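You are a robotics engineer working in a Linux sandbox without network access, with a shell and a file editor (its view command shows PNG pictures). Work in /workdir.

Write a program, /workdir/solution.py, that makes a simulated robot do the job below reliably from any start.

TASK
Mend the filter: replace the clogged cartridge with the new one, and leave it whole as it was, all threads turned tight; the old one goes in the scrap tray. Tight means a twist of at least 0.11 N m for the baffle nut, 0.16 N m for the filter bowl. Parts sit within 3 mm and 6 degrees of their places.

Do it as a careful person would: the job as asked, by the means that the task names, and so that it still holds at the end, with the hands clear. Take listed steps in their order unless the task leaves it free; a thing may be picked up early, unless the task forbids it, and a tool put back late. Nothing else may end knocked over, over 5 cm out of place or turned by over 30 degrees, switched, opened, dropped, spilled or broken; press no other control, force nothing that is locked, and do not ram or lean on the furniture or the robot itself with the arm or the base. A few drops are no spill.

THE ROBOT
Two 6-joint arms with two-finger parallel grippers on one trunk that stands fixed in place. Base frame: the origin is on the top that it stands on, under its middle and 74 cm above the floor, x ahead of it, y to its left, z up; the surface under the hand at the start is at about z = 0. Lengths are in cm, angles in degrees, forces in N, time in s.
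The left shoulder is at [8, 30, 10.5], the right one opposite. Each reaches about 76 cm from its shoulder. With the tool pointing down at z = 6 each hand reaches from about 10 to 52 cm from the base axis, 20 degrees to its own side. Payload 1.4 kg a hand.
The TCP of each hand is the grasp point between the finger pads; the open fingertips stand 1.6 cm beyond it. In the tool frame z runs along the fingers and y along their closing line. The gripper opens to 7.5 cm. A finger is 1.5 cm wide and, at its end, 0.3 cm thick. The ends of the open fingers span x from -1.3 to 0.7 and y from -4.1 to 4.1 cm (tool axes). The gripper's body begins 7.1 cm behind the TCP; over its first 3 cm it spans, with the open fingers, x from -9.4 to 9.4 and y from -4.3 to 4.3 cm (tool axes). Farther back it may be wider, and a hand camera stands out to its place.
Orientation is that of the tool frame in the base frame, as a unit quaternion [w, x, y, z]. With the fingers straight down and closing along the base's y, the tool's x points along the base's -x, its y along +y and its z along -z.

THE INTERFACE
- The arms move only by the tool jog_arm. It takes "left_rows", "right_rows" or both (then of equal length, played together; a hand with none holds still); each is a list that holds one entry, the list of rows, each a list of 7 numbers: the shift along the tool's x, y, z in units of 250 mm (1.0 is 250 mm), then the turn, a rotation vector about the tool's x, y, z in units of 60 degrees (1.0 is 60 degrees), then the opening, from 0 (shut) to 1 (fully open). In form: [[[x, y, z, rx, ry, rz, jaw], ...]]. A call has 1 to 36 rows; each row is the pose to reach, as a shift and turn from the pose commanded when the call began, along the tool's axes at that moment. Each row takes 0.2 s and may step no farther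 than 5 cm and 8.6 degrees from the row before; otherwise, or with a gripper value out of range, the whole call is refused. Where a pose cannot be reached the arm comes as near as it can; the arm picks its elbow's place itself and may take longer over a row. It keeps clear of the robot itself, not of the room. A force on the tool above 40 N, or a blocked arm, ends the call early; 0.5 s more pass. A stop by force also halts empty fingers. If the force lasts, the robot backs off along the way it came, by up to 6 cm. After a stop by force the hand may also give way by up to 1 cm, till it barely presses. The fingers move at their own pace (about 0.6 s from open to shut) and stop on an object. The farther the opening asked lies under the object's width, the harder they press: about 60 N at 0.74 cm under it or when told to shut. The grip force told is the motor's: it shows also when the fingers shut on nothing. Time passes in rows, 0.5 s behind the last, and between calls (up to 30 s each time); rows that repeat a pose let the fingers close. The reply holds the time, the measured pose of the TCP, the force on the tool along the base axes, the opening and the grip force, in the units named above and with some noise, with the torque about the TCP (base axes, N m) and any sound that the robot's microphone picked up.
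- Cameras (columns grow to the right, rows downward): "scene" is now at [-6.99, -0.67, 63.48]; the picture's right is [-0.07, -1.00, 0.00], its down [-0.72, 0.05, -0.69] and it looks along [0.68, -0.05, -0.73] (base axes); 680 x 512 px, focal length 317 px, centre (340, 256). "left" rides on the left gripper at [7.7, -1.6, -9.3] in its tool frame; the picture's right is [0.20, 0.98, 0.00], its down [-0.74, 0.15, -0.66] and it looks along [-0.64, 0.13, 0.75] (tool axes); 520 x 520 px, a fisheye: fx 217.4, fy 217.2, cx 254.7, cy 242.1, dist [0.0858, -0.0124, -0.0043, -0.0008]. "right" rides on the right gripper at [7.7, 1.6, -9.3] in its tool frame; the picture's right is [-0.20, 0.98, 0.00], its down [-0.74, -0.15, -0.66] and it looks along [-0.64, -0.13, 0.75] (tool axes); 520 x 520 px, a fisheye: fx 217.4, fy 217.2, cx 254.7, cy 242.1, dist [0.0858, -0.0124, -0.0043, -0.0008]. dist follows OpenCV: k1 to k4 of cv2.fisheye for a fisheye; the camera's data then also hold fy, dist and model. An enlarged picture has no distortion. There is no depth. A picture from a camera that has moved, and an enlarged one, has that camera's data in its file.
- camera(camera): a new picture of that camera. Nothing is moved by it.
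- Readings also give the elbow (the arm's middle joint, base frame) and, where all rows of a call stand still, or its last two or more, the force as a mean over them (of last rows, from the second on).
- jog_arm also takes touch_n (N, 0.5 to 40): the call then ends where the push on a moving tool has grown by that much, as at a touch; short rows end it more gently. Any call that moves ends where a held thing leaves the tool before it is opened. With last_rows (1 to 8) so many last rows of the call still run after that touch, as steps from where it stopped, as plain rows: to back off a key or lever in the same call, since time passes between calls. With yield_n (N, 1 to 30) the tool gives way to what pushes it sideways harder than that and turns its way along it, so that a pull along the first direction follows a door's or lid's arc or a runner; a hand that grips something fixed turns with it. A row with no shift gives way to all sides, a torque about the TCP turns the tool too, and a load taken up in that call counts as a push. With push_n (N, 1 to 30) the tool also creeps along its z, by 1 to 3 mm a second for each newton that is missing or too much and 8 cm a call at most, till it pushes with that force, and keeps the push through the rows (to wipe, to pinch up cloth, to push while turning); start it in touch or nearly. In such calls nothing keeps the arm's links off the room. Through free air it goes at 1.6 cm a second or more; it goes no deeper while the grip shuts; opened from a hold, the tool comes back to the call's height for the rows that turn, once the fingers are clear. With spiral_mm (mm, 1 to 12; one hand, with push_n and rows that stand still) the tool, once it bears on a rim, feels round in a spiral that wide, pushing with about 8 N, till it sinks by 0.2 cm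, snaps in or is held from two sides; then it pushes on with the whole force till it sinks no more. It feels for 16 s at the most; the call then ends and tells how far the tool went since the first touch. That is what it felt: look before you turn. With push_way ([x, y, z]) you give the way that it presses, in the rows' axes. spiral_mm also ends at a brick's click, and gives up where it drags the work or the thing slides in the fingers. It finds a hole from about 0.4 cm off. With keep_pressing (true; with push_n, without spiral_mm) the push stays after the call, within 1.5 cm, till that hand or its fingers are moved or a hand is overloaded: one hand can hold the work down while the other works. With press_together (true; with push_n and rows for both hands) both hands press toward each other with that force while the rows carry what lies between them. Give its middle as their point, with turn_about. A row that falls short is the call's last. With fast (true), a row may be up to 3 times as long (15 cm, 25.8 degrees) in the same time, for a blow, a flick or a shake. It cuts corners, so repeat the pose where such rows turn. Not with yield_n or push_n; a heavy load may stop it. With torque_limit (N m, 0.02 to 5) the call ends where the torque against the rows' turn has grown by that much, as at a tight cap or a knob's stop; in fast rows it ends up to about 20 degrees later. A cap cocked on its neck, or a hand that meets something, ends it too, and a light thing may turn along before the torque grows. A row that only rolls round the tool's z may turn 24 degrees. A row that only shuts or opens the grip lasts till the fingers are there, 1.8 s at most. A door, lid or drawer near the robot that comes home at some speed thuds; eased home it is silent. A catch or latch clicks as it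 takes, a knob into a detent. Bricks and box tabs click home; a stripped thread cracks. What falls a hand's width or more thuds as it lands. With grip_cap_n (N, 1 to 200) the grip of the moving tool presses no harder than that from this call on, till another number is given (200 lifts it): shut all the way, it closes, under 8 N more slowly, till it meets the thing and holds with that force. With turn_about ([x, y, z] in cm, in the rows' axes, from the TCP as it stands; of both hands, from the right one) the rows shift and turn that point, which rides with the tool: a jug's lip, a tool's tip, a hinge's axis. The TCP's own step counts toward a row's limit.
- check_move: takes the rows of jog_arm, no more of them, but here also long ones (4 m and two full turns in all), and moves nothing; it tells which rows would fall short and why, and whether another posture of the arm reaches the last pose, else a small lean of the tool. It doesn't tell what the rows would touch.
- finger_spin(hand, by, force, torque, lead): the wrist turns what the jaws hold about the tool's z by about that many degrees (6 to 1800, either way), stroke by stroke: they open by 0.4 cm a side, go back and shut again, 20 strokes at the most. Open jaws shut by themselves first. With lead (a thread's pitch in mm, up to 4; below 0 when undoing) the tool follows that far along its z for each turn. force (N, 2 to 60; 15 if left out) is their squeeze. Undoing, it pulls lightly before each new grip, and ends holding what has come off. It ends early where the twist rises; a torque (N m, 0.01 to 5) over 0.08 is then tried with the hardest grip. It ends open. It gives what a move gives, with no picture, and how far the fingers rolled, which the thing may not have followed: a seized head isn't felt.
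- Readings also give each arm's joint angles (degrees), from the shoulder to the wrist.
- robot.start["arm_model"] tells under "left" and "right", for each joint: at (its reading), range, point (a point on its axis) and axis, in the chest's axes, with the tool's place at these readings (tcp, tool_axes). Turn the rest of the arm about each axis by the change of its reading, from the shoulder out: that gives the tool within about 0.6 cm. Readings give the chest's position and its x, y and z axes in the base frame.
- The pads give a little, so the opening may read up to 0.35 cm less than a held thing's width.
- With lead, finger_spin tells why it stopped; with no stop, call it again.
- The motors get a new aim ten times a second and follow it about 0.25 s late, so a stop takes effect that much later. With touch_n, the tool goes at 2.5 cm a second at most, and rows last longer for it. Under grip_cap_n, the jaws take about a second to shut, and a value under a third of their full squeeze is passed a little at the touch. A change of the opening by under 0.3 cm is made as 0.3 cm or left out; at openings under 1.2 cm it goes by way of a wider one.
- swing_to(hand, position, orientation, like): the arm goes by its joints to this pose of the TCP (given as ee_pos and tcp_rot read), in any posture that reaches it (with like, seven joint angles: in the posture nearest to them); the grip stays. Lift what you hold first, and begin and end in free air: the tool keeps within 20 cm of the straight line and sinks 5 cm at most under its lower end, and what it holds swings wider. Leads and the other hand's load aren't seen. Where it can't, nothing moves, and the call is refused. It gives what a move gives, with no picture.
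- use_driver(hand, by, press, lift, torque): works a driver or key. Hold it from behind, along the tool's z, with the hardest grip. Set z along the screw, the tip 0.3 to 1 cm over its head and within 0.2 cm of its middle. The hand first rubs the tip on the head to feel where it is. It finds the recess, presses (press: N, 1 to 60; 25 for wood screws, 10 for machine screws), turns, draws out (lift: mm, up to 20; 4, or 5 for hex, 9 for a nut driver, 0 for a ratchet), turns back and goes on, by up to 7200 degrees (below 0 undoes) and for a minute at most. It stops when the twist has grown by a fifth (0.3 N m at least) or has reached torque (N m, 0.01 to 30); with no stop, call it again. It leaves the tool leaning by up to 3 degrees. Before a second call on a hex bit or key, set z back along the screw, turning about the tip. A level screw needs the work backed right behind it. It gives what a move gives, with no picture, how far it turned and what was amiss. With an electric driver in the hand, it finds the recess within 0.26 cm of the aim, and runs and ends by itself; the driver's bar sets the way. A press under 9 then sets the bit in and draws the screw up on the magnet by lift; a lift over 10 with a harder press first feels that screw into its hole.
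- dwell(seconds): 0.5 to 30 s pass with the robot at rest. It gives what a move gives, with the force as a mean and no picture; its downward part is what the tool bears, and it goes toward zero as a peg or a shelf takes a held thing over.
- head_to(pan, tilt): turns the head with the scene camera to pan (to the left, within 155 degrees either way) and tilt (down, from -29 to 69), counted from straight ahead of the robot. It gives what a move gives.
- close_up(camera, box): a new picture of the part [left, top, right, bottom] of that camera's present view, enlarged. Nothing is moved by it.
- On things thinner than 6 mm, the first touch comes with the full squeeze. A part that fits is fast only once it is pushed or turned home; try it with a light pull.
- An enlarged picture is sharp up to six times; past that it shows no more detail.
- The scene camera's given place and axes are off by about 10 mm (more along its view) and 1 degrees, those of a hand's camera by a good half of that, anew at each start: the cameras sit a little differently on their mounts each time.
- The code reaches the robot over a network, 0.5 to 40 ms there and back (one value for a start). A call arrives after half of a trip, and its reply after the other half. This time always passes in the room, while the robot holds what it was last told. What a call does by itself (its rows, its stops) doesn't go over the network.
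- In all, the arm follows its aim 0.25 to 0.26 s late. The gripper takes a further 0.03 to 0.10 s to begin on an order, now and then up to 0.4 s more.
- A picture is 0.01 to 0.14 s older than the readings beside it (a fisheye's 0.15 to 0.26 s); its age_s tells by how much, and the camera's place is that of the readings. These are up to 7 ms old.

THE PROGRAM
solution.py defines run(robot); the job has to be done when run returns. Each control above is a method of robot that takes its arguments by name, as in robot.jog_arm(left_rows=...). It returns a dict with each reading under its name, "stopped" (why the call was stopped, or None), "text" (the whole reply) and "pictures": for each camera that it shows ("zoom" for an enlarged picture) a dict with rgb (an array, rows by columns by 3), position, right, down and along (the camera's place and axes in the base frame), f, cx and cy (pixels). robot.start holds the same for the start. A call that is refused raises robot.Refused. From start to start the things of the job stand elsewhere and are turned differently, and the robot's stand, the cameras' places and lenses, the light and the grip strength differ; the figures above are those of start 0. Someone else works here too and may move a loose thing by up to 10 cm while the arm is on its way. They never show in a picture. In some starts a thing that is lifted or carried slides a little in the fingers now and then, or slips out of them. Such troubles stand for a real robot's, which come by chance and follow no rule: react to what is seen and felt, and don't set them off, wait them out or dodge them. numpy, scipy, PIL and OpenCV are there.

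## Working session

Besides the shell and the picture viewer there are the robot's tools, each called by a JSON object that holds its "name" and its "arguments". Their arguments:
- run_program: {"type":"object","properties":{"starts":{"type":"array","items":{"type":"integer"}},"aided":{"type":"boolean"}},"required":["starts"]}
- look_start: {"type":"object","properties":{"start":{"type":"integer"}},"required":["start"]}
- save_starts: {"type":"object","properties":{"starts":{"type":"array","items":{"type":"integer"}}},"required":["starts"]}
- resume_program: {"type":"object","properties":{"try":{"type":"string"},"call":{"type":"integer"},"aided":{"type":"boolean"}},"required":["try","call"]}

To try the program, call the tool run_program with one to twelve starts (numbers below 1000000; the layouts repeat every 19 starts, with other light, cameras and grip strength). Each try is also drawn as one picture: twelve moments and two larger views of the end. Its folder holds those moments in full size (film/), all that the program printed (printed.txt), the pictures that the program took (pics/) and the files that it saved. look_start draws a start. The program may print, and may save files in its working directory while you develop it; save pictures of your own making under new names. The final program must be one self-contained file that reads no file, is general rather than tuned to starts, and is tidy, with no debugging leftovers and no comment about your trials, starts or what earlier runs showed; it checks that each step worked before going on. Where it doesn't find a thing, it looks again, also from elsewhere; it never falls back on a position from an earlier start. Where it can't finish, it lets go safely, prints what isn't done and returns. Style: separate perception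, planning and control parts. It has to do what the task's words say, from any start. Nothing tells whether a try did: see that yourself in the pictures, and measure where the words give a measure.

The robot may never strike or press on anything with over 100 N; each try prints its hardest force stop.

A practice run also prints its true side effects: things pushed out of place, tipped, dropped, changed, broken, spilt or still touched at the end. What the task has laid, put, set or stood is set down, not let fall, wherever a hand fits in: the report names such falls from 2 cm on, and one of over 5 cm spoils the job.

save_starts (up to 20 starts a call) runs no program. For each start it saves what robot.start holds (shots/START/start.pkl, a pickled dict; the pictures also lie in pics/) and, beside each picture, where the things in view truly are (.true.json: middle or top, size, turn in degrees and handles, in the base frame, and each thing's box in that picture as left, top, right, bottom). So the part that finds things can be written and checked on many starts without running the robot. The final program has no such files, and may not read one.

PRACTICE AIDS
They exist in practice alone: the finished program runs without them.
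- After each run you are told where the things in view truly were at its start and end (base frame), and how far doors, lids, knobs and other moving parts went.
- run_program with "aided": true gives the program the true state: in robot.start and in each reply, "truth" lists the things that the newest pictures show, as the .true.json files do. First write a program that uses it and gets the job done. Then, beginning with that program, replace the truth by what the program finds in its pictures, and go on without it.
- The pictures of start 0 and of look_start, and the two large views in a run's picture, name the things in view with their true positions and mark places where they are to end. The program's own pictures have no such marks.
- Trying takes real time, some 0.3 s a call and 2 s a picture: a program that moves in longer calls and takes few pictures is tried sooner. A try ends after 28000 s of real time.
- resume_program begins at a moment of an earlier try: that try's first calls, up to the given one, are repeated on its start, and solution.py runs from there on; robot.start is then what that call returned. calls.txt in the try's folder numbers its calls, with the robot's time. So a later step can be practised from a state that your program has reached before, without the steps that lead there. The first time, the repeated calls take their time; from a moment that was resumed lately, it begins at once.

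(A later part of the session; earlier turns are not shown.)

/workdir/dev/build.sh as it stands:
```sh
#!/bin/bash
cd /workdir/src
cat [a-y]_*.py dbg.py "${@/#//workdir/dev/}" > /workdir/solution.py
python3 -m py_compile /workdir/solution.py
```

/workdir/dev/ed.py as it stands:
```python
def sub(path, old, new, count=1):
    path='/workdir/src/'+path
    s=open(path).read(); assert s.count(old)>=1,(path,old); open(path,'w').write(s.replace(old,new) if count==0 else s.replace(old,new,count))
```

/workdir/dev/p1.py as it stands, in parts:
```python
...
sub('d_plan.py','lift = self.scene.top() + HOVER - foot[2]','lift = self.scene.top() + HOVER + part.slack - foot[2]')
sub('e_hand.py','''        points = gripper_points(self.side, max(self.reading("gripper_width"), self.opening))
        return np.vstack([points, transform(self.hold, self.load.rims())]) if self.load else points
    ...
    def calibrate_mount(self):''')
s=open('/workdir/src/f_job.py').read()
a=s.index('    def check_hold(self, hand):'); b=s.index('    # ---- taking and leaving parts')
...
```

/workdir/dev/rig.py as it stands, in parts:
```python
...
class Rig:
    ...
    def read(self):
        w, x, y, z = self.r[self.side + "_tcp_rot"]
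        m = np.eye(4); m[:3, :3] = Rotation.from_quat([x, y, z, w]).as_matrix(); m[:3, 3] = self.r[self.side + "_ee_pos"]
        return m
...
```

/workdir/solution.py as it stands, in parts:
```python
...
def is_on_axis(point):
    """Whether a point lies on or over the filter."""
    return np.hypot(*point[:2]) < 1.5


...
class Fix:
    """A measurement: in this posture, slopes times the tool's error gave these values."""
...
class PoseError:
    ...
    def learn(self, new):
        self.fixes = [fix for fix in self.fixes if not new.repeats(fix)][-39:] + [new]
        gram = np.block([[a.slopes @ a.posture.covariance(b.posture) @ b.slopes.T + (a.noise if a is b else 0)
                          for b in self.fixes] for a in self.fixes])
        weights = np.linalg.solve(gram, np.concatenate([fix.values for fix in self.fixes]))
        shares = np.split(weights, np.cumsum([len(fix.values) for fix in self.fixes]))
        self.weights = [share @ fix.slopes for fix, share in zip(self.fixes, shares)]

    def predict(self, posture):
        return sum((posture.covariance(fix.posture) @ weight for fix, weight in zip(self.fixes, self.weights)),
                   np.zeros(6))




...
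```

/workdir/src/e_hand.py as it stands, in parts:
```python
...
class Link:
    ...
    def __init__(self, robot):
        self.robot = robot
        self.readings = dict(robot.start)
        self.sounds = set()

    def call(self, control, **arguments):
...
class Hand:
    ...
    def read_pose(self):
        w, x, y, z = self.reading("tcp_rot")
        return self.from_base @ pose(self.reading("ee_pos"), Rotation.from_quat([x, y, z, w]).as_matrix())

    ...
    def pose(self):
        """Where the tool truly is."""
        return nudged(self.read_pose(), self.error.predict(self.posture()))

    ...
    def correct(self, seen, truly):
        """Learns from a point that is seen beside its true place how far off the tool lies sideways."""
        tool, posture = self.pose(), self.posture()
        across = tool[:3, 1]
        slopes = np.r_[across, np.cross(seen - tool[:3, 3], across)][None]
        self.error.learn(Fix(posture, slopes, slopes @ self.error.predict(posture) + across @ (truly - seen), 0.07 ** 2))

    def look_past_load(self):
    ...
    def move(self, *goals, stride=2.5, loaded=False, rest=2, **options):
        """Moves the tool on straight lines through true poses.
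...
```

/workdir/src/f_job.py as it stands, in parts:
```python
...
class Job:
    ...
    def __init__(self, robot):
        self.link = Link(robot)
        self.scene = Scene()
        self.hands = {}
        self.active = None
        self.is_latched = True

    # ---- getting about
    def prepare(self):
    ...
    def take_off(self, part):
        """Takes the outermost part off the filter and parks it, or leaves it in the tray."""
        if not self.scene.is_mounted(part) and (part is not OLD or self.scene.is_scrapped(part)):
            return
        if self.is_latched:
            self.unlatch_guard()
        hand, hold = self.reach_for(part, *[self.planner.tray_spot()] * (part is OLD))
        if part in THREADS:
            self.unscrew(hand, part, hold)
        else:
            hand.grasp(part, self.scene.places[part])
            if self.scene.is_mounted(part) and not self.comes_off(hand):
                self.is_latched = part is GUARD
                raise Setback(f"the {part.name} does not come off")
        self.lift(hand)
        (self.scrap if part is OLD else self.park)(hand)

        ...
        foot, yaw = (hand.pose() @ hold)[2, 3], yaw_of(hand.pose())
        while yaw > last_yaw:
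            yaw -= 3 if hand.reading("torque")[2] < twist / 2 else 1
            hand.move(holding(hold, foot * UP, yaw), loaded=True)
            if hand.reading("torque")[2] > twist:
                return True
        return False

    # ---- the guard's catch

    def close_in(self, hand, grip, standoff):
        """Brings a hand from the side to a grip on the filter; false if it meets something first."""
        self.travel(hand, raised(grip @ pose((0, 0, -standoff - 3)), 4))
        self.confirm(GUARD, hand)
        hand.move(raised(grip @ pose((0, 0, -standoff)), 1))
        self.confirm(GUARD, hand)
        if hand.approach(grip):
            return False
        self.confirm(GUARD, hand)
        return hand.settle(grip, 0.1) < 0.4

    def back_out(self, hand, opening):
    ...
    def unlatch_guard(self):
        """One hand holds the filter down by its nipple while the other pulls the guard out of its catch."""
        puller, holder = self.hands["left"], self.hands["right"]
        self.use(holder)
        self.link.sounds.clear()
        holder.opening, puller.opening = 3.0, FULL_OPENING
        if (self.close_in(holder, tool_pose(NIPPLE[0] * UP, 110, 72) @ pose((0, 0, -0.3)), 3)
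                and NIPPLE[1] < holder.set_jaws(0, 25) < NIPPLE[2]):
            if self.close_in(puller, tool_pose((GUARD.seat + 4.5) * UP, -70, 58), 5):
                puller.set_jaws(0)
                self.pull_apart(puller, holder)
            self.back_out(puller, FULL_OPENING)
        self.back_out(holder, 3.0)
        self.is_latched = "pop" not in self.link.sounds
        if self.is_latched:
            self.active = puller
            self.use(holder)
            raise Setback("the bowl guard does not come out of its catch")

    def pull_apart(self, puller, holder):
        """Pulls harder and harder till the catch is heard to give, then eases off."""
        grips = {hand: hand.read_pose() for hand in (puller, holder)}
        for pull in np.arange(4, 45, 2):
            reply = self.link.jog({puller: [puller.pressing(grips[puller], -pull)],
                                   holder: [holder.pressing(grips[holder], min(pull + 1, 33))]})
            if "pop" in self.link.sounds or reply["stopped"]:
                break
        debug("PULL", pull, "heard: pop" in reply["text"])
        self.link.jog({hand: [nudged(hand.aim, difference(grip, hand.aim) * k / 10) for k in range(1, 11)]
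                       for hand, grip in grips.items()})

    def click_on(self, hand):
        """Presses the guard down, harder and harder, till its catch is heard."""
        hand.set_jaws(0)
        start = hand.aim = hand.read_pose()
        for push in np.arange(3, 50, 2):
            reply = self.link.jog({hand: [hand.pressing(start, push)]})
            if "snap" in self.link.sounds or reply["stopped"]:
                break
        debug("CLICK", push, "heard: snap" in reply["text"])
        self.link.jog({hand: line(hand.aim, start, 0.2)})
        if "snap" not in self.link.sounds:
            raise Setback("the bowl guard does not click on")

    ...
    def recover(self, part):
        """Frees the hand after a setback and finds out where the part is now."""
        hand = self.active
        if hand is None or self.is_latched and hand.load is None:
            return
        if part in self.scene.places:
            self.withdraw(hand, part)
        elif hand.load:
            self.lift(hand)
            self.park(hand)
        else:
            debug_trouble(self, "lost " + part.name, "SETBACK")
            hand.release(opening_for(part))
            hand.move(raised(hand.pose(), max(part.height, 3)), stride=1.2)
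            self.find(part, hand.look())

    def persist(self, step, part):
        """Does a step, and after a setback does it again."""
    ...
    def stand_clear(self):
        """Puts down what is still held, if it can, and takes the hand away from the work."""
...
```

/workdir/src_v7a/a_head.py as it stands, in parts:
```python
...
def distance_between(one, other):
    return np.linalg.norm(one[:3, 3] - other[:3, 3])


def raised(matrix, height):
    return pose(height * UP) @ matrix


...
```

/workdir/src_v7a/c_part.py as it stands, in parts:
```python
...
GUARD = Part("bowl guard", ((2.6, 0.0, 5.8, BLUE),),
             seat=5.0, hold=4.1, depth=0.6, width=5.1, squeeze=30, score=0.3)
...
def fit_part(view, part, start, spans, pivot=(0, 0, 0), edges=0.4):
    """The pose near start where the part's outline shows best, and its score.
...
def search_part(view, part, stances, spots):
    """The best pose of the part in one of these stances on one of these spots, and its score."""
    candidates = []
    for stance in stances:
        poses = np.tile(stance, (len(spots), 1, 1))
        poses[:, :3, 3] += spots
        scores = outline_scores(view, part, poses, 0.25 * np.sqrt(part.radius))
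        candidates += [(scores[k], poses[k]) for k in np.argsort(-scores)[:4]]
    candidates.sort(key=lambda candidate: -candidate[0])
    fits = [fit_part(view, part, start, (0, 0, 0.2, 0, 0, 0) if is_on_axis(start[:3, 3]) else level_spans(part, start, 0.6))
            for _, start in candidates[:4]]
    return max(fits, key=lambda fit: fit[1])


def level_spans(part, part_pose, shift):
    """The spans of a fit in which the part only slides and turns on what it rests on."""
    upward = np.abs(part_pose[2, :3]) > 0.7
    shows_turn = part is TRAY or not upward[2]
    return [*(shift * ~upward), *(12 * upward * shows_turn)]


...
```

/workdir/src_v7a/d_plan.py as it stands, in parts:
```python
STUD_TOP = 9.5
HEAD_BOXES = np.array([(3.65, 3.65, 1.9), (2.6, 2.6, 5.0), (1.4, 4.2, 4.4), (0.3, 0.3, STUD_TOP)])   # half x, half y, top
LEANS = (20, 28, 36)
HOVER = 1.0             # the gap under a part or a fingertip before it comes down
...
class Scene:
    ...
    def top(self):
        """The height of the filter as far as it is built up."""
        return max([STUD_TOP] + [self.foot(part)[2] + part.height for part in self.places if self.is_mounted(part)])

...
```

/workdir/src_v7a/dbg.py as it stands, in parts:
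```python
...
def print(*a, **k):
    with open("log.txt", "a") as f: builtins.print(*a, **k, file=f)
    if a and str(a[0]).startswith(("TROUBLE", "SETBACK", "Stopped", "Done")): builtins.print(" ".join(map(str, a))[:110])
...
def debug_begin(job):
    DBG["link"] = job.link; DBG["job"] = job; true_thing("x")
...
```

```bash
cd /workdir; cat dev/x10.py; grep -n " t10[0-3][0-9] " runs/055_start86/log.txt | cut -c1-200 | tail -40
```

```text
CYCLES = 54
def xlog(*a):
    with open("x.txt", "a") as f: builtins.print(*a, file=f)
def wrap(a): return (a + 180) % 360 - 180
def record(*a, **k): pass
def xstate():
    h, n, b = (true_thing(k) for k in ("filter head", "baffle nut", "filter bowl"))
    if not (h and n and b): return np.nan, np.full(3, np.nan), np.nan, np.nan, np.nan
    return n[1]["yaw"] - h[1]["yaw"], (b[0] - h[0] - [0, 0, 4.4]).round(2), b[1]["yaw"], b[1]["tilt"], h[0][2]
class XJob(Job):
    kind = "old"; count = 0
    def slip_over(self, hand, offsets, yaw):
        if self.kind != "old":
            view = hand.look()
            hand.refine_hold(view)
            self.confirm(NUT, hand, view)
        for k, offset in enumerate(offsets):
            hand.settle(holding(hand.hold, offset + hand.foot()[2] * UP, yaw), 0.05)
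            low = holding(hand.hold, offset + (rest_height(BOWL) + SETTLING) * UP, yaw)
            if not hand.approach(low) and hand.settle(low) < 0.3:
                if self.kind == "look":
                    hand.look(); hand.settle(low, 0.05)
                s = xstate()
                hand.release(opening_for(BOWL))
                e = xstate(); self.count += 1
                xlog("T", self.count, self.kind, "state %.0f" % wrap(s[0] - self.tight), "up 0 pre 0", "NUT %+.0f" % wrap(e[0] - s[0]), "dyaw %+.0f" % wrap(e[2] - s[2]), "from", *s[1], "tilt", s[3], "to", *e[1], e[3], "head", e[4].round(1), "try", k, "yaw %.0f" % yaw)
                return True
            xlog("blocked", self.kind)
            hand.move(raised(hand.pose(), 0.5), stride=0.3)
        return False
def run(robot):
    job = XJob(robot); debug_begin(job)
    job.prepare()
    for part in (GUARD, BOWL, NUT, OLD): job.persist(job.take_off, part)
    for part in (NEW, NUT): job.persist(job.put_on, part)
    job.tight = true_thing("baffle nut")[1]["yaw"] - true_thing("filter head")[1]["yaw"]
    rest = rest_height(BOWL)
    def cycle(part):
        hand, hold = job.reach_for(BOWL, rest * UP)
        hand.grasp(BOWL, job.scene.places[BOWL])
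        job.lift(hand)
        job.seat(hand)
        if xstate()[4] > 5.5: raise Trouble("head out")
        middle = hand.arm.heading(np.zeros(3))
        job.regrip(hand, BOWL, hold, middle, look=False)
        for _ in range(5):
            job.turn(hand, hold, middle + 25, rest)
            hand.move(raised(hand.pose(), 0.5), stride=0.25)
            if xstate()[1][2] > 0.2: break
            job.regrip(hand, BOWL, hold, middle - 60, look=False)
        job.lift(hand)
        foot = job.spot if hasattr(job, "spot") else job.planner.parking_spot(hand.side, hand.load, hand.hold)
        job.spot = foot
        job.set_down(hand, foot, job.carry_over(hand, foot))
    try:
        for k in range(CYCLES):
            job.kind = ("old", "new", "look")[k % 3]
            job.persist(cycle, BOWL)
    except Trouble as t:
        xlog("END", t)
626:   l t1001 3 [-0.11 0.15 14.49 y-47 l20 s0] lag [0.05 -0.04 0.06|0.0 -0.0 -0.0] F 1 -1 -0.1 Tz 0.01 w 4.22 22  IN ERR [0.03 0.1  0.19] y87.0 t0
627:   l t1004 10 [-0.13 0.16 9.89 y-47 l20 s0] lag [0.01 0.01 0.09|-0.0 -0.1 0.0] F 0 -0 0.2 Tz 0.02 w 4.22 22  IN ERR [0.01 0.01 0.09] y88.0 t0
628:   l t1005 1 [-0.16 0.19 9.69 y-47 l20 s0] lag [-0.02 0.04 -0.11|0.0 0.0 0.0] F 0 -1 0.2 Tz -0.03 w 4.22 22  IN ERR [-0.02  0.04  0.09] y88.0 t0
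629:   l t1006 1 [-0.11 0.05 9.84 y-47 l20 s0] lag [0.03 -0.10 0.04|-0.2 -0.2 0.0] F -2 3 -1.6 Tz 0.0 w 4.22 22  IN ERR [-0.07  0.01  0.14] y88.0 t1
630:   l t1007 1 [-0.10 0.06 9.84 y-47 l20 s0] lag [0.04 -0.09 0.04|-0.2 -0.2 0.0] F 0 -0 0.1 Tz 0.0 w 4.22 22  IN ERR [-0.06  0.02  0.14] y88.0 t1
631:   l t1008 1 [-0.25 0.23 9.68 y-47 l20 s0] lag [-0.11 0.07 -0.13|0.3 0.3 -0.0] F 1 -1 -0.4 Tz 0.03 w 4.22 22  IN ERR [-0.11 -0.03  0.08] y88.0 t0
632:   l t1009 1 [-0.13 0.10 9.81 y-47 l20 s0] lag [0.01 -0.06 -0.00|0.2 0.2 -0.1] F -1 2 -1.0 Tz -0.04 w 6.5 0  
633:   l t1010 1 [-0.11 0.12 9.77 y-47 l20 s0] lag [0.03 -0.04 -0.04|0.2 0.2 0.1] F -0 0 0.2 Tz 0.01 w 5.6 0  
634:   l t1011 1 [-0.22 0.26 9.06 y-47 l20 s-0] lag [-0.08 0.11 -0.10|-0.0 0.1 -0.2] F 1 -2 0.8 Tz 0.03 w 5.6 0  
635:   l t1013 1 [-0.15 0.21 9.19 y-47 l20 s0] lag [-0.01 0.06 0.03|0.1 -0.1 -0.3] F -0 0 0.1 Tz -0.01 w 4.22 22  
636:   l t1015 4 [-0.71 0.33 9.17 y-24 l19 s0] lag [-0.53 0.23 -0.01|0.7 1.1 -2.0] F -0 1 2.5 Tz -0.32 w 4.29 22  IN ERR [-0.46  0.22 -0.02] y90.0 t0
637:   l t1017 3 [-0.65 0.30 9.36 y-22 l19 s0] lag [0.06 -0.02 -0.31|-0.0 -0.0 1.5] F -1 2 -3.3 Tz -0.03 w 4.29 22  IN ERR [-0.41  0.2   0.07] y91.0 t0
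638:   l t1018 1 [-0.27 0.05 9.70 y-22 l20 s-0] lag [0.44 -0.26 0.04|-0.8 -0.8 1.9] F 0 -0 -0.2 Tz 0.01 w 5.6 0  
639:   l t1021 13 [0.13 0.21 9.24 y-107 l20 s0] lag [0.07 0.01 0.08|-0.3 -0.5 0.2] F -3 2 -0.8 Tz 0.07 w 5.6 0  
640:   l t1023 1 [0.00 0.25 9.23 y-107 l20 s0] lag [-0.06 0.05 0.07|-0.2 -0.1 0.2] F 0 -0 0.3 Tz 0.01 w 4.32 22  
641:   l t1026 13 [1.22 -0.83 9.67 y-21 l24 s-1] lag [1.43 -0.87 0.55|-1.9 -3.4 0.6] F 3 -1 2.5 Tz 0.01 w 1.54 2  IN ERR [ 3.02 -1.4  -0.04] y71.0 t12
650:   l t1028 1 [0.20 0.02 9.18 y-22 l21 s0] lag [0.39 -0.05 0.02|-0.2 -0.9 0.3] F 1 -1 0.8 Tz 0.0 w 6.5 0  
651:   l t1030 7 [0.16 0.05 16.87 y-22 l20 s0] lag [-0.03 0.03 -0.14|0.3 0.6 -0.0] F -1 2 -1.4 Tz 0.02 w 6.5 0  
652:STEP cycle filter bowl t1030 cpu 31 head (array([-0.8,  0.2,  5.7]), -91.0, 12)
654:   l t1032 7 [-0.28 0.25 16.98 y-47 l28 s-0] lag [-0.09 0.04 -0.03|0.1 0.3 0.1] F 2 -3 1.5 Tz 0.02 w 6.5 0  
659:   l t1036 11 [-0.53 10.89 12.96 y10 l20 s0] lag [0.01 -0.30 0.07|-0.0 0.0 -0.6] F 2 -2 1.1 Tz -0.05 w 6.5 0  
```

```bash
cd /workdir/dev; cat ed.py; python3 - <<'P'
from ed import sub
sub('e_hand.py', "        self.sounds = set()\n", "        self.sounds = []\n")
sub('e_hand.py', """        self.sounds.update(re.findall(r"heard: (\\w+)", reply["text"]))""", """        self.sounds += re.findall(r"heard: (\\w+)", reply["text"])""")
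sub('f_job.py', """        self.active = None
        self.is_latched = True
""", """        self.active = None
""")
sub('f_job.py', """        if self.is_latched:
            self.unlatch_guard()""", """        if part is GUARD and self.is_latched():
            self.unlatch_guard()""")
sub('f_job.py', """                self.is_latched = part is GUARD
""", "")
sub('f_job.py', """    # ---- the guard's catch
""", """    # ---- the guard's catch

    def is_latched(self):
        \"\"\"Whether the guard is in its catch, which pops as it gives and snaps as it takes.\"\"\"
        return [sound for sound in self.link.sounds if sound in ("pop", "snap")][-1:] != ["pop"]
""")
sub('f_job.py', """        self.link.sounds.clear()
""", "")
sub('f_job.py', """        self.is_latched = "pop" not in self.link.sounds
        if self.is_latched:
""", """        if self.is_latched():
""")
sub('f_job.py', """            if "pop" in self.link.sounds or reply["stopped"]:
""", """            if not self.is_latched() or reply["stopped"] or distance_between(puller.read_pose(), grips[puller]) > 1.3:
""")
sub('f_job.py', """            if "snap" in self.link.sounds or reply["stopped"]:
""", """            if self.is_latched() or reply["stopped"]:
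""")
sub('f_job.py', """        if "snap" not in self.link.sounds:
""", """        if not self.is_latched():
""")
sub('f_job.py', "if hand is None or self.is_latched and hand.load is None:", "if hand is None or self.is_latched() and hand.load is None:")
P
cd /workdir; for d in runs/05[23]*; do python3 - $d <<'P'
import sys,re
L=open(sys.argv[1]+'/log.txt').read().split('\n')
out=[]
for i,l in enumerate(L):
    if l.startswith('PULL'):
        j=i-1; zs=[]
        while j>0 and re.match(r'\s+[lr] t',L[j]):
            m=re.match(r'\s+l t\d+ (\d+) \[(\S+) (\S+) (\S+) ',L[j])
            if m: zs.append(tuple(map(float,m.groups()[1:])))
            j-=1
        zs=zs[::-1]
        import numpy as np
        z=np.array(zs); k=[n for n in range(len(z))]
        out.append(l+' '+' '.join('%.2f'%(v) for v in (z[-4:,2]-9.5)))
print(sys.argv[1][-7:], out)
P
done; awk 'length>120{print FILENAME": "FNR}' src/[a-y]_*.py
```

```text
def sub(path, old, new, count=1):
    path='/workdir/src/'+path
    s=open(path).read(); assert s.count(old)>=1,(path,old); open(path,'w').write(s.replace(old,new) if count==0 else s.replace(old,new,count))
start77 ['PULL 16 True 0.23 0.27 0.34 1.07']
start78 ['PULL 14 True 0.16 0.18 0.24 0.95']
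start79 ['PULL 12 True 0.06 0.12 0.18 1.02']
start80 ['PULL 12 True 0.22 0.31 0.36 1.24']
start81 ['PULL 14 True 0.24 0.28 0.30 1.08']
start82 ['PULL 18 True 0.35 0.43 0.50 1.82']
start83 ['PULL 16 True 0.15 0.20 0.27 1.14']
start84 ['PULL 16 True 0.46 0.54 0.59 2.02']
start85 ['PULL 20 True 0.28 0.32 0.42 1.58']
start86 ['PULL 20 True 0.41 0.49 0.57 2.22']
start87 ['PULL 18 True 0.44 0.49 0.59 1.87']
start88 ['PULL 20 True 0.25 0.31 0.35 1.54']
start89 ['PULL 4 False 0.01 -0.03 -0.03', 'PULL 20 True 0.40 0.44 0.50 1.53']
start90 ['PULL 20 True 0.30 0.35 0.40 1.67']
start91 ['PULL 10 True 0.12 0.19 0.26 0.85']
start92 ['PULL 14 True 0.26 0.31 0.40 1.28']
src/c_part.py: 185
src/d_plan.py: 4
src/e_hand.py: 121
src/f_job.py: 428
```

```bash
cd /workdir; grep -h "^PULL" runs/*/log.txt | awk '{print $2,$3}' | sort -n | uniq -c | tr '\n' ';'; echo; grep -h "^CLICK" runs/*/log.txt | awk '{print $2,$3}' | sort -n | uniq -c | tr '\n' ';'; echo
cd dev; python3 - <<'P'
from ed import sub
sub('f_job.py', """            if not self.is_latched() or reply["stopped"] or distance_between(puller.read_pose(), grips[puller]) > 1.3:
""", """            is_lifted = distance_between(puller.read_pose(), grips[puller]) > 1.6
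            if reply["stopped"] or is_lifted or not self.is_latched():
""")
sub('f_job.py', """            if self.is_latched() or reply["stopped"]:
""", """            if reply["stopped"] or self.is_latched():
""")
sub('c_part.py', """    fits = [fit_part(view, part, start, (0, 0, 0.2, 0, 0, 0) if is_on_axis(start[:3, 3]) else level_spans(part, start, 0.6))
            for _, start in candidates[:4]]
""", """    fits = []
    for _, start in candidates[:4]:
        spans = (0, 0, 0.2, 0, 0, 0) if is_on_axis(start[:3, 3]) else level_spans(part, start, 0.6)
        fits.append(fit_part(view, part, start, spans))
""")
sub('d_plan.py', """HEAD_BOXES = np.array([(3.65, 3.65, 1.9), (2.6, 2.6, 5.0), (1.4, 4.2, 4.4), (0.3, 0.3, STUD_TOP)])   # half x, half y, top
""", """# The bare filter in its socket, as boxes: half their size along x and y, and their top.
HEAD_BOXES = np.array([(3.65, 3.65, 1.9), (2.6, 2.6, 5.0), (1.4, 4.2, 4.4), (0.3, 0.3, STUD_TOP)])
""")
sub('e_hand.py', """        self.error.learn(Fix(posture, slopes, slopes @ self.error.predict(posture) + across @ (truly - seen), 0.07 ** 2))
""", """        offset = slopes @ self.error.predict(posture) + across @ (truly - seen)
        self.error.learn(Fix(posture, slopes, offset, 0.07 ** 2))
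""")
P
cd ..; awk 'length>120{print FILENAME": "FNR}' src/[a-y]_*.py; dev/build.sh; tail -5 solution.py | cut -c1-100; grep -c XJob solution.py
```

```text
      2 4 False;      6 10 True;     16 12 True;     18 14 True;     11 16 True;     14 18 True;     16 20 True;      2 32 False;      1 38 False;
      1 5 True;      2 7 True;      8 9 True;     17 11 True;      8 13 True;      4 15 True;     11 17 True;      7 19 True;      1 21 True;
src/f_job.py: 428
    for v in ([job.active.view()] if job.active else []) + [job.scene_view()]:
        record("trouble", job, v, part="")
    for n in ("bowl guard", "filter bowl", "baffle nut", "cartridge", "clogged cartridge", "filter h
        t = true_thing(n)
        if t: print("  TRUE", n, t[0].round(1), t[1]["yaw"], t[1]["tilt"])
0
```

```bash
cd /workdir; cat > dev/x11.py <<'P'

class XJob(Job):
    fakes = 2
    def comes_off(self, hand):
        if self.fakes:
            self.fakes -= 1
            start = hand.pose()
            hand.move(raised(start, 1.0), stride=0.25)
            hand.move(start, stride=0.15)
            return False
        return super().comes_off(hand)
def run(robot):
    job = XJob(robot); debug_begin(job)
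    job.prepare()
    job.persist(job.take_off, GUARD)
    print("Stopped", job.link.sounds, job.is_latched())
    job.persist(job.put_on, GUARD)
    print("Stopped", job.link.sounds, job.is_latched())
    job.stand_clear()
P
dev/build.sh x11.py
```

```text
(no output)
```

{"name": "run_program", "arguments": {"starts": [88,93], "aided": true}}

```text
start 88: the program ran to its end; ended at 216 s after 140 calls; force stops 0; side effects: none; picture: runs/056_start88/film.png
truly, at the start (base frame, cm): cartridge middle [29.0, 6.7, 2.5], turned -6.0 degrees; baffle nut middle [34.0, 14.0, 9.0], turned -90.0 degrees; filter bowl middle [34.0, 14.0, 9.0], turned -90.0 degrees; bowl guard middle [34.0, 14.0, 7.9], turned -90.0 degrees; clogged cartridge middle [34.0, 14.0, 6.6], turned -90.0 degrees; scrap tray top [38.5, -3.5, 1.2], turned -90.0 degrees; yellow cloth middle [26.6, -33.0, 1.7], its own corners [[36.7, -30.4, 0.8], [34.6, -38.5, 0.1], [21.4, -36.5, 0.1], [21.7, -22.9, 0.1]], 29% lying open; filter head middle [34.0, 14.0, 5.2], turned -90.0 degrees; filter service board middle [34.0, 14.0, 1.0], turned -90.0 degrees; filter leaflet middle [59.9, 19.2, 13.3], turned -96.0 degrees; scrap tray middle [38.5, -3.5, 2.2], turned -90.0 degrees; grey t-shirt middle [30.7, 61.7, 4.4], its own corners (two of the hem, then the upper outer ends) [[31.6, 52.3, 0.4], [28.8, 62.7, 0.2], [43.6, 53.6, 1.2], [24.8, 54.8, 0.1]], the middle of its top edge [34.0, 72.7, 0.4], 12% lying open
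truly, at the end (base frame, cm): cartridge middle [29.0, 6.7, 2.5], turned -6.0 degrees; baffle nut middle [34.0, 14.0, 9.0], turned -89.0 degrees; filter bowl middle [34.0, 14.0, 9.0], turned -90.0 degrees; bowl guard middle [34.0, 14.0, 7.9], turned -83.0 degrees; clogged cartridge middle [34.0, 14.0, 6.6], turned -90.0 degrees; scrap tray top [38.5, -3.5, 1.2], turned -90.0 degrees; yellow cloth middle [26.6, -33.0, 1.7], its own corners [[36.7, -30.4, 0.8], [34.6, -38.5, 0.1], [21.4, -36.5, 0.1], [21.7, -22.9, 0.1]], 29% lying open; filter head middle [34.0, 14.0, 5.2], turned -90.0 degrees; grey t-shirt middle [30.7, 61.7, 4.4], its own corners (two of the hem, then the upper outer ends) [[31.6, 52.3, 0.4], [28.8, 62.7, 0.2], [43.6, 53.6, 1.2], [24.8, 54.8, 0.1]], the middle of its top edge [34.0, 72.7, 0.4], 12% lying open; filter service board middle [34.0, 14.0, 1.0], turned -90.0 degrees; filter leaflet middle [59.9, 19.2, 13.3], turned -96.0 degrees; scrap tray middle [38.5, -3.5, 2.2], turned -90.0 degrees
SETBACK the bowl guard does not come off t105
SETBACK the bowl guard does not come off t123
Stopped ['pop'] False
Stopped ['pop', 'snap'] True

start 93: the program ran to its end; ended at 227 s after 152 calls; force stops 0; side effects: none; picture: runs/056_start93/film.png
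truly, at the start (base frame, cm): cartridge middle [33.9, 24.3, 2.5], turned -145.0 degrees; baffle nut middle [29.0, 14.0, 9.0], turned -90.0 degrees; filter bowl middle [29.0, 14.0, 9.0], turned -90.0 degrees; bowl guard middle [29.0, 14.0, 7.9], turned -90.0 degrees; clogged cartridge middle [29.0, 14.0, 6.6], turned -90.0 degrees; scrap tray top [33.5, -3.5, 1.2], turned -90.0 degrees; filter leaflet middle [55.3, 15.8, 13.3], turned -84.0 degrees; filter head middle [29.0, 14.0, 5.2], turned -90.0 degrees; yellow cloth middle [21.6, -33.0, 1.7], its own corners [[31.7, -30.4, 0.8], [29.6, -38.5, 0.1], [16.4, -36.5, 0.1], [16.7, -22.9, 0.1]], 29% lying open; filter service board middle [29.0, 14.0, 1.0], turned -90.0 degrees; scrap tray middle [33.5, -3.5, 2.2], turned -90.0 degrees; grey t-shirt middle [25.7, 61.7, 4.4], its own corners (two of the hem, then the upper outer ends) [[26.6, 52.3, 0.4], [23.8, 62.7, 0.2], [38.6, 53.6, 1.2], [19.8, 54.8, 0.1]], the middle of its top edge [29.0, 72.7, 0.4], 12% lying open
truly, at the end (base frame, cm): cartridge middle [33.9, 24.3, 2.5], turned -145.0 degrees; baffle nut middle [29.0, 14.0, 9.0], turned -90.0 degrees; filter bowl middle [29.0, 14.0, 9.0], turned -90.0 degrees; bowl guard middle [29.0, 14.0, 7.9], turned -80.0 degrees; clogged cartridge middle [29.0, 14.0, 6.6], turned -90.0 degrees; scrap tray top [33.5, -3.5, 1.2], turned -90.0 degrees; yellow cloth middle [21.6, -33.0, 1.7], its own corners [[31.7, -30.4, 0.8], [29.6, -38.5, 0.1], [16.4, -36.5, 0.1], [16.7, -22.9, 0.1]], 29% lying open; filter head middle [29.0, 14.0, 5.2], turned -90.0 degrees; grey t-shirt middle [25.7, 61.7, 4.4], its own corners (two of the hem, then the upper outer ends) [[26.6, 52.3, 0.4], [23.8, 62.7, 0.2], [38.6, 53.6,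 1.2], [19.8, 54.8, 0.1]], the middle of its top edge [29.0, 72.7, 0.4], 12% lying open; filter service board middle [29.0, 14.0, 1.0], turned -90.0 degrees; filter leaflet middle [55.3, 15.8, 13.3], turned -84.0 degrees; scrap tray middle [33.5, -3.5, 2.2], turned -90.0 degrees
SETBACK the bowl guard does not come off t103
SETBACK the bowl guard does not come off t124
Stopped ['pop'] False
Stopped ['pop', 'snap'] True
```

```bash
cd /workdir; dev/build.sh; cp -r src src_v7b; grep -c XJob solution.py; cat dev/t60.py dev/t62.py | head -70
```

```text
0
import pickle,glob,sys,numpy as np
def load(f):
    with open(f,"rb") as h:
        while True:
            try: yield pickle.load(h)
            except EOFError: return
for d in sorted(sum([glob.glob("/workdir/runs/%s*"%a) for a in sys.argv[1:]],[])):
    out=[];last=None
    try: recs=list((r["t"],r["name"],r["part"],r["truth"]) for r in load(d+"/log.pkl"))
    except FileNotFoundError: continue
    steps=[l.split() for l in open(d+"/log.txt") if l.startswith("STEP")]
    tb=[float(next(w for w in s if w[0]=="t" and w[1:].isdigit())[1:]) for s in steps if "bowl" in s and "filter" in s and "put_on" in s]
    if not tb: continue
    for t,name,part,tr in recs:
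        if t<tb[0]-3 or not tr: continue
        g={x["name"]:x for x in tr}
        v=tuple((g[n]["yaw"] if n in g else None) for n in ("baffle nut","filter bowl"))
        if v[0] is not None and v[0]!=last:
            out.append("t+%.0f %s/%s nut %s"%(t-tb[0],name,part.split()[-1] if part else "",v[0])); last=v[0]
    print(d.split("/")[-1], " | ".join(out))
import pickle,glob,sys,re,numpy as np
def load(f):
    with open(f,"rb") as h:
        while True:
            try: yield pickle.load(h)
            except EOFError: return
def wrap(a): return (a+180)%360-180
# how far each threaded part turns, against the head, after it was tightened
for d in sorted(sum([glob.glob("/workdir/runs/%s*"%a) for a in sys.argv[1:]],[])):
    try: L=open(d+"/log.txt").read().split("\n")
    except FileNotFoundError: continue
    recs=[(r["t"],{x["name"]:x for x in r["truth"]}) for r in load(d+"/log.pkl") if r["truth"]]
    out=[]
    for name in ("baffle nut","filter bowl"):
        ks=[k for k,l in enumerate(L) if l.startswith("TIGHT "+name)]
        if not ks: continue
        k=ks[-1]; t=float(re.search(r" t(\d+) ",L[k-1])[1]); y=re.search(r" y(-?[\d.]+) t\d+$",L[k-1])
        later=[(tt,g[name]["yaw"],g["filter head"]["yaw"]) for tt,g in recs if tt>t and name in g and "filter head" in g]
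        if not later: continue
        out.append("%s %s release %+.0f later %+.0f"%(name.split()[-1],L[k].split("Tz")[1].split()[0],wrap(later[0][1]-float(y[1])) if y else np.nan,wrap(later[-1][1]-later[-1][2]-later[0][1]+later[0][2])))
    print(d.split("/")[-1]," | ".join(out))
```

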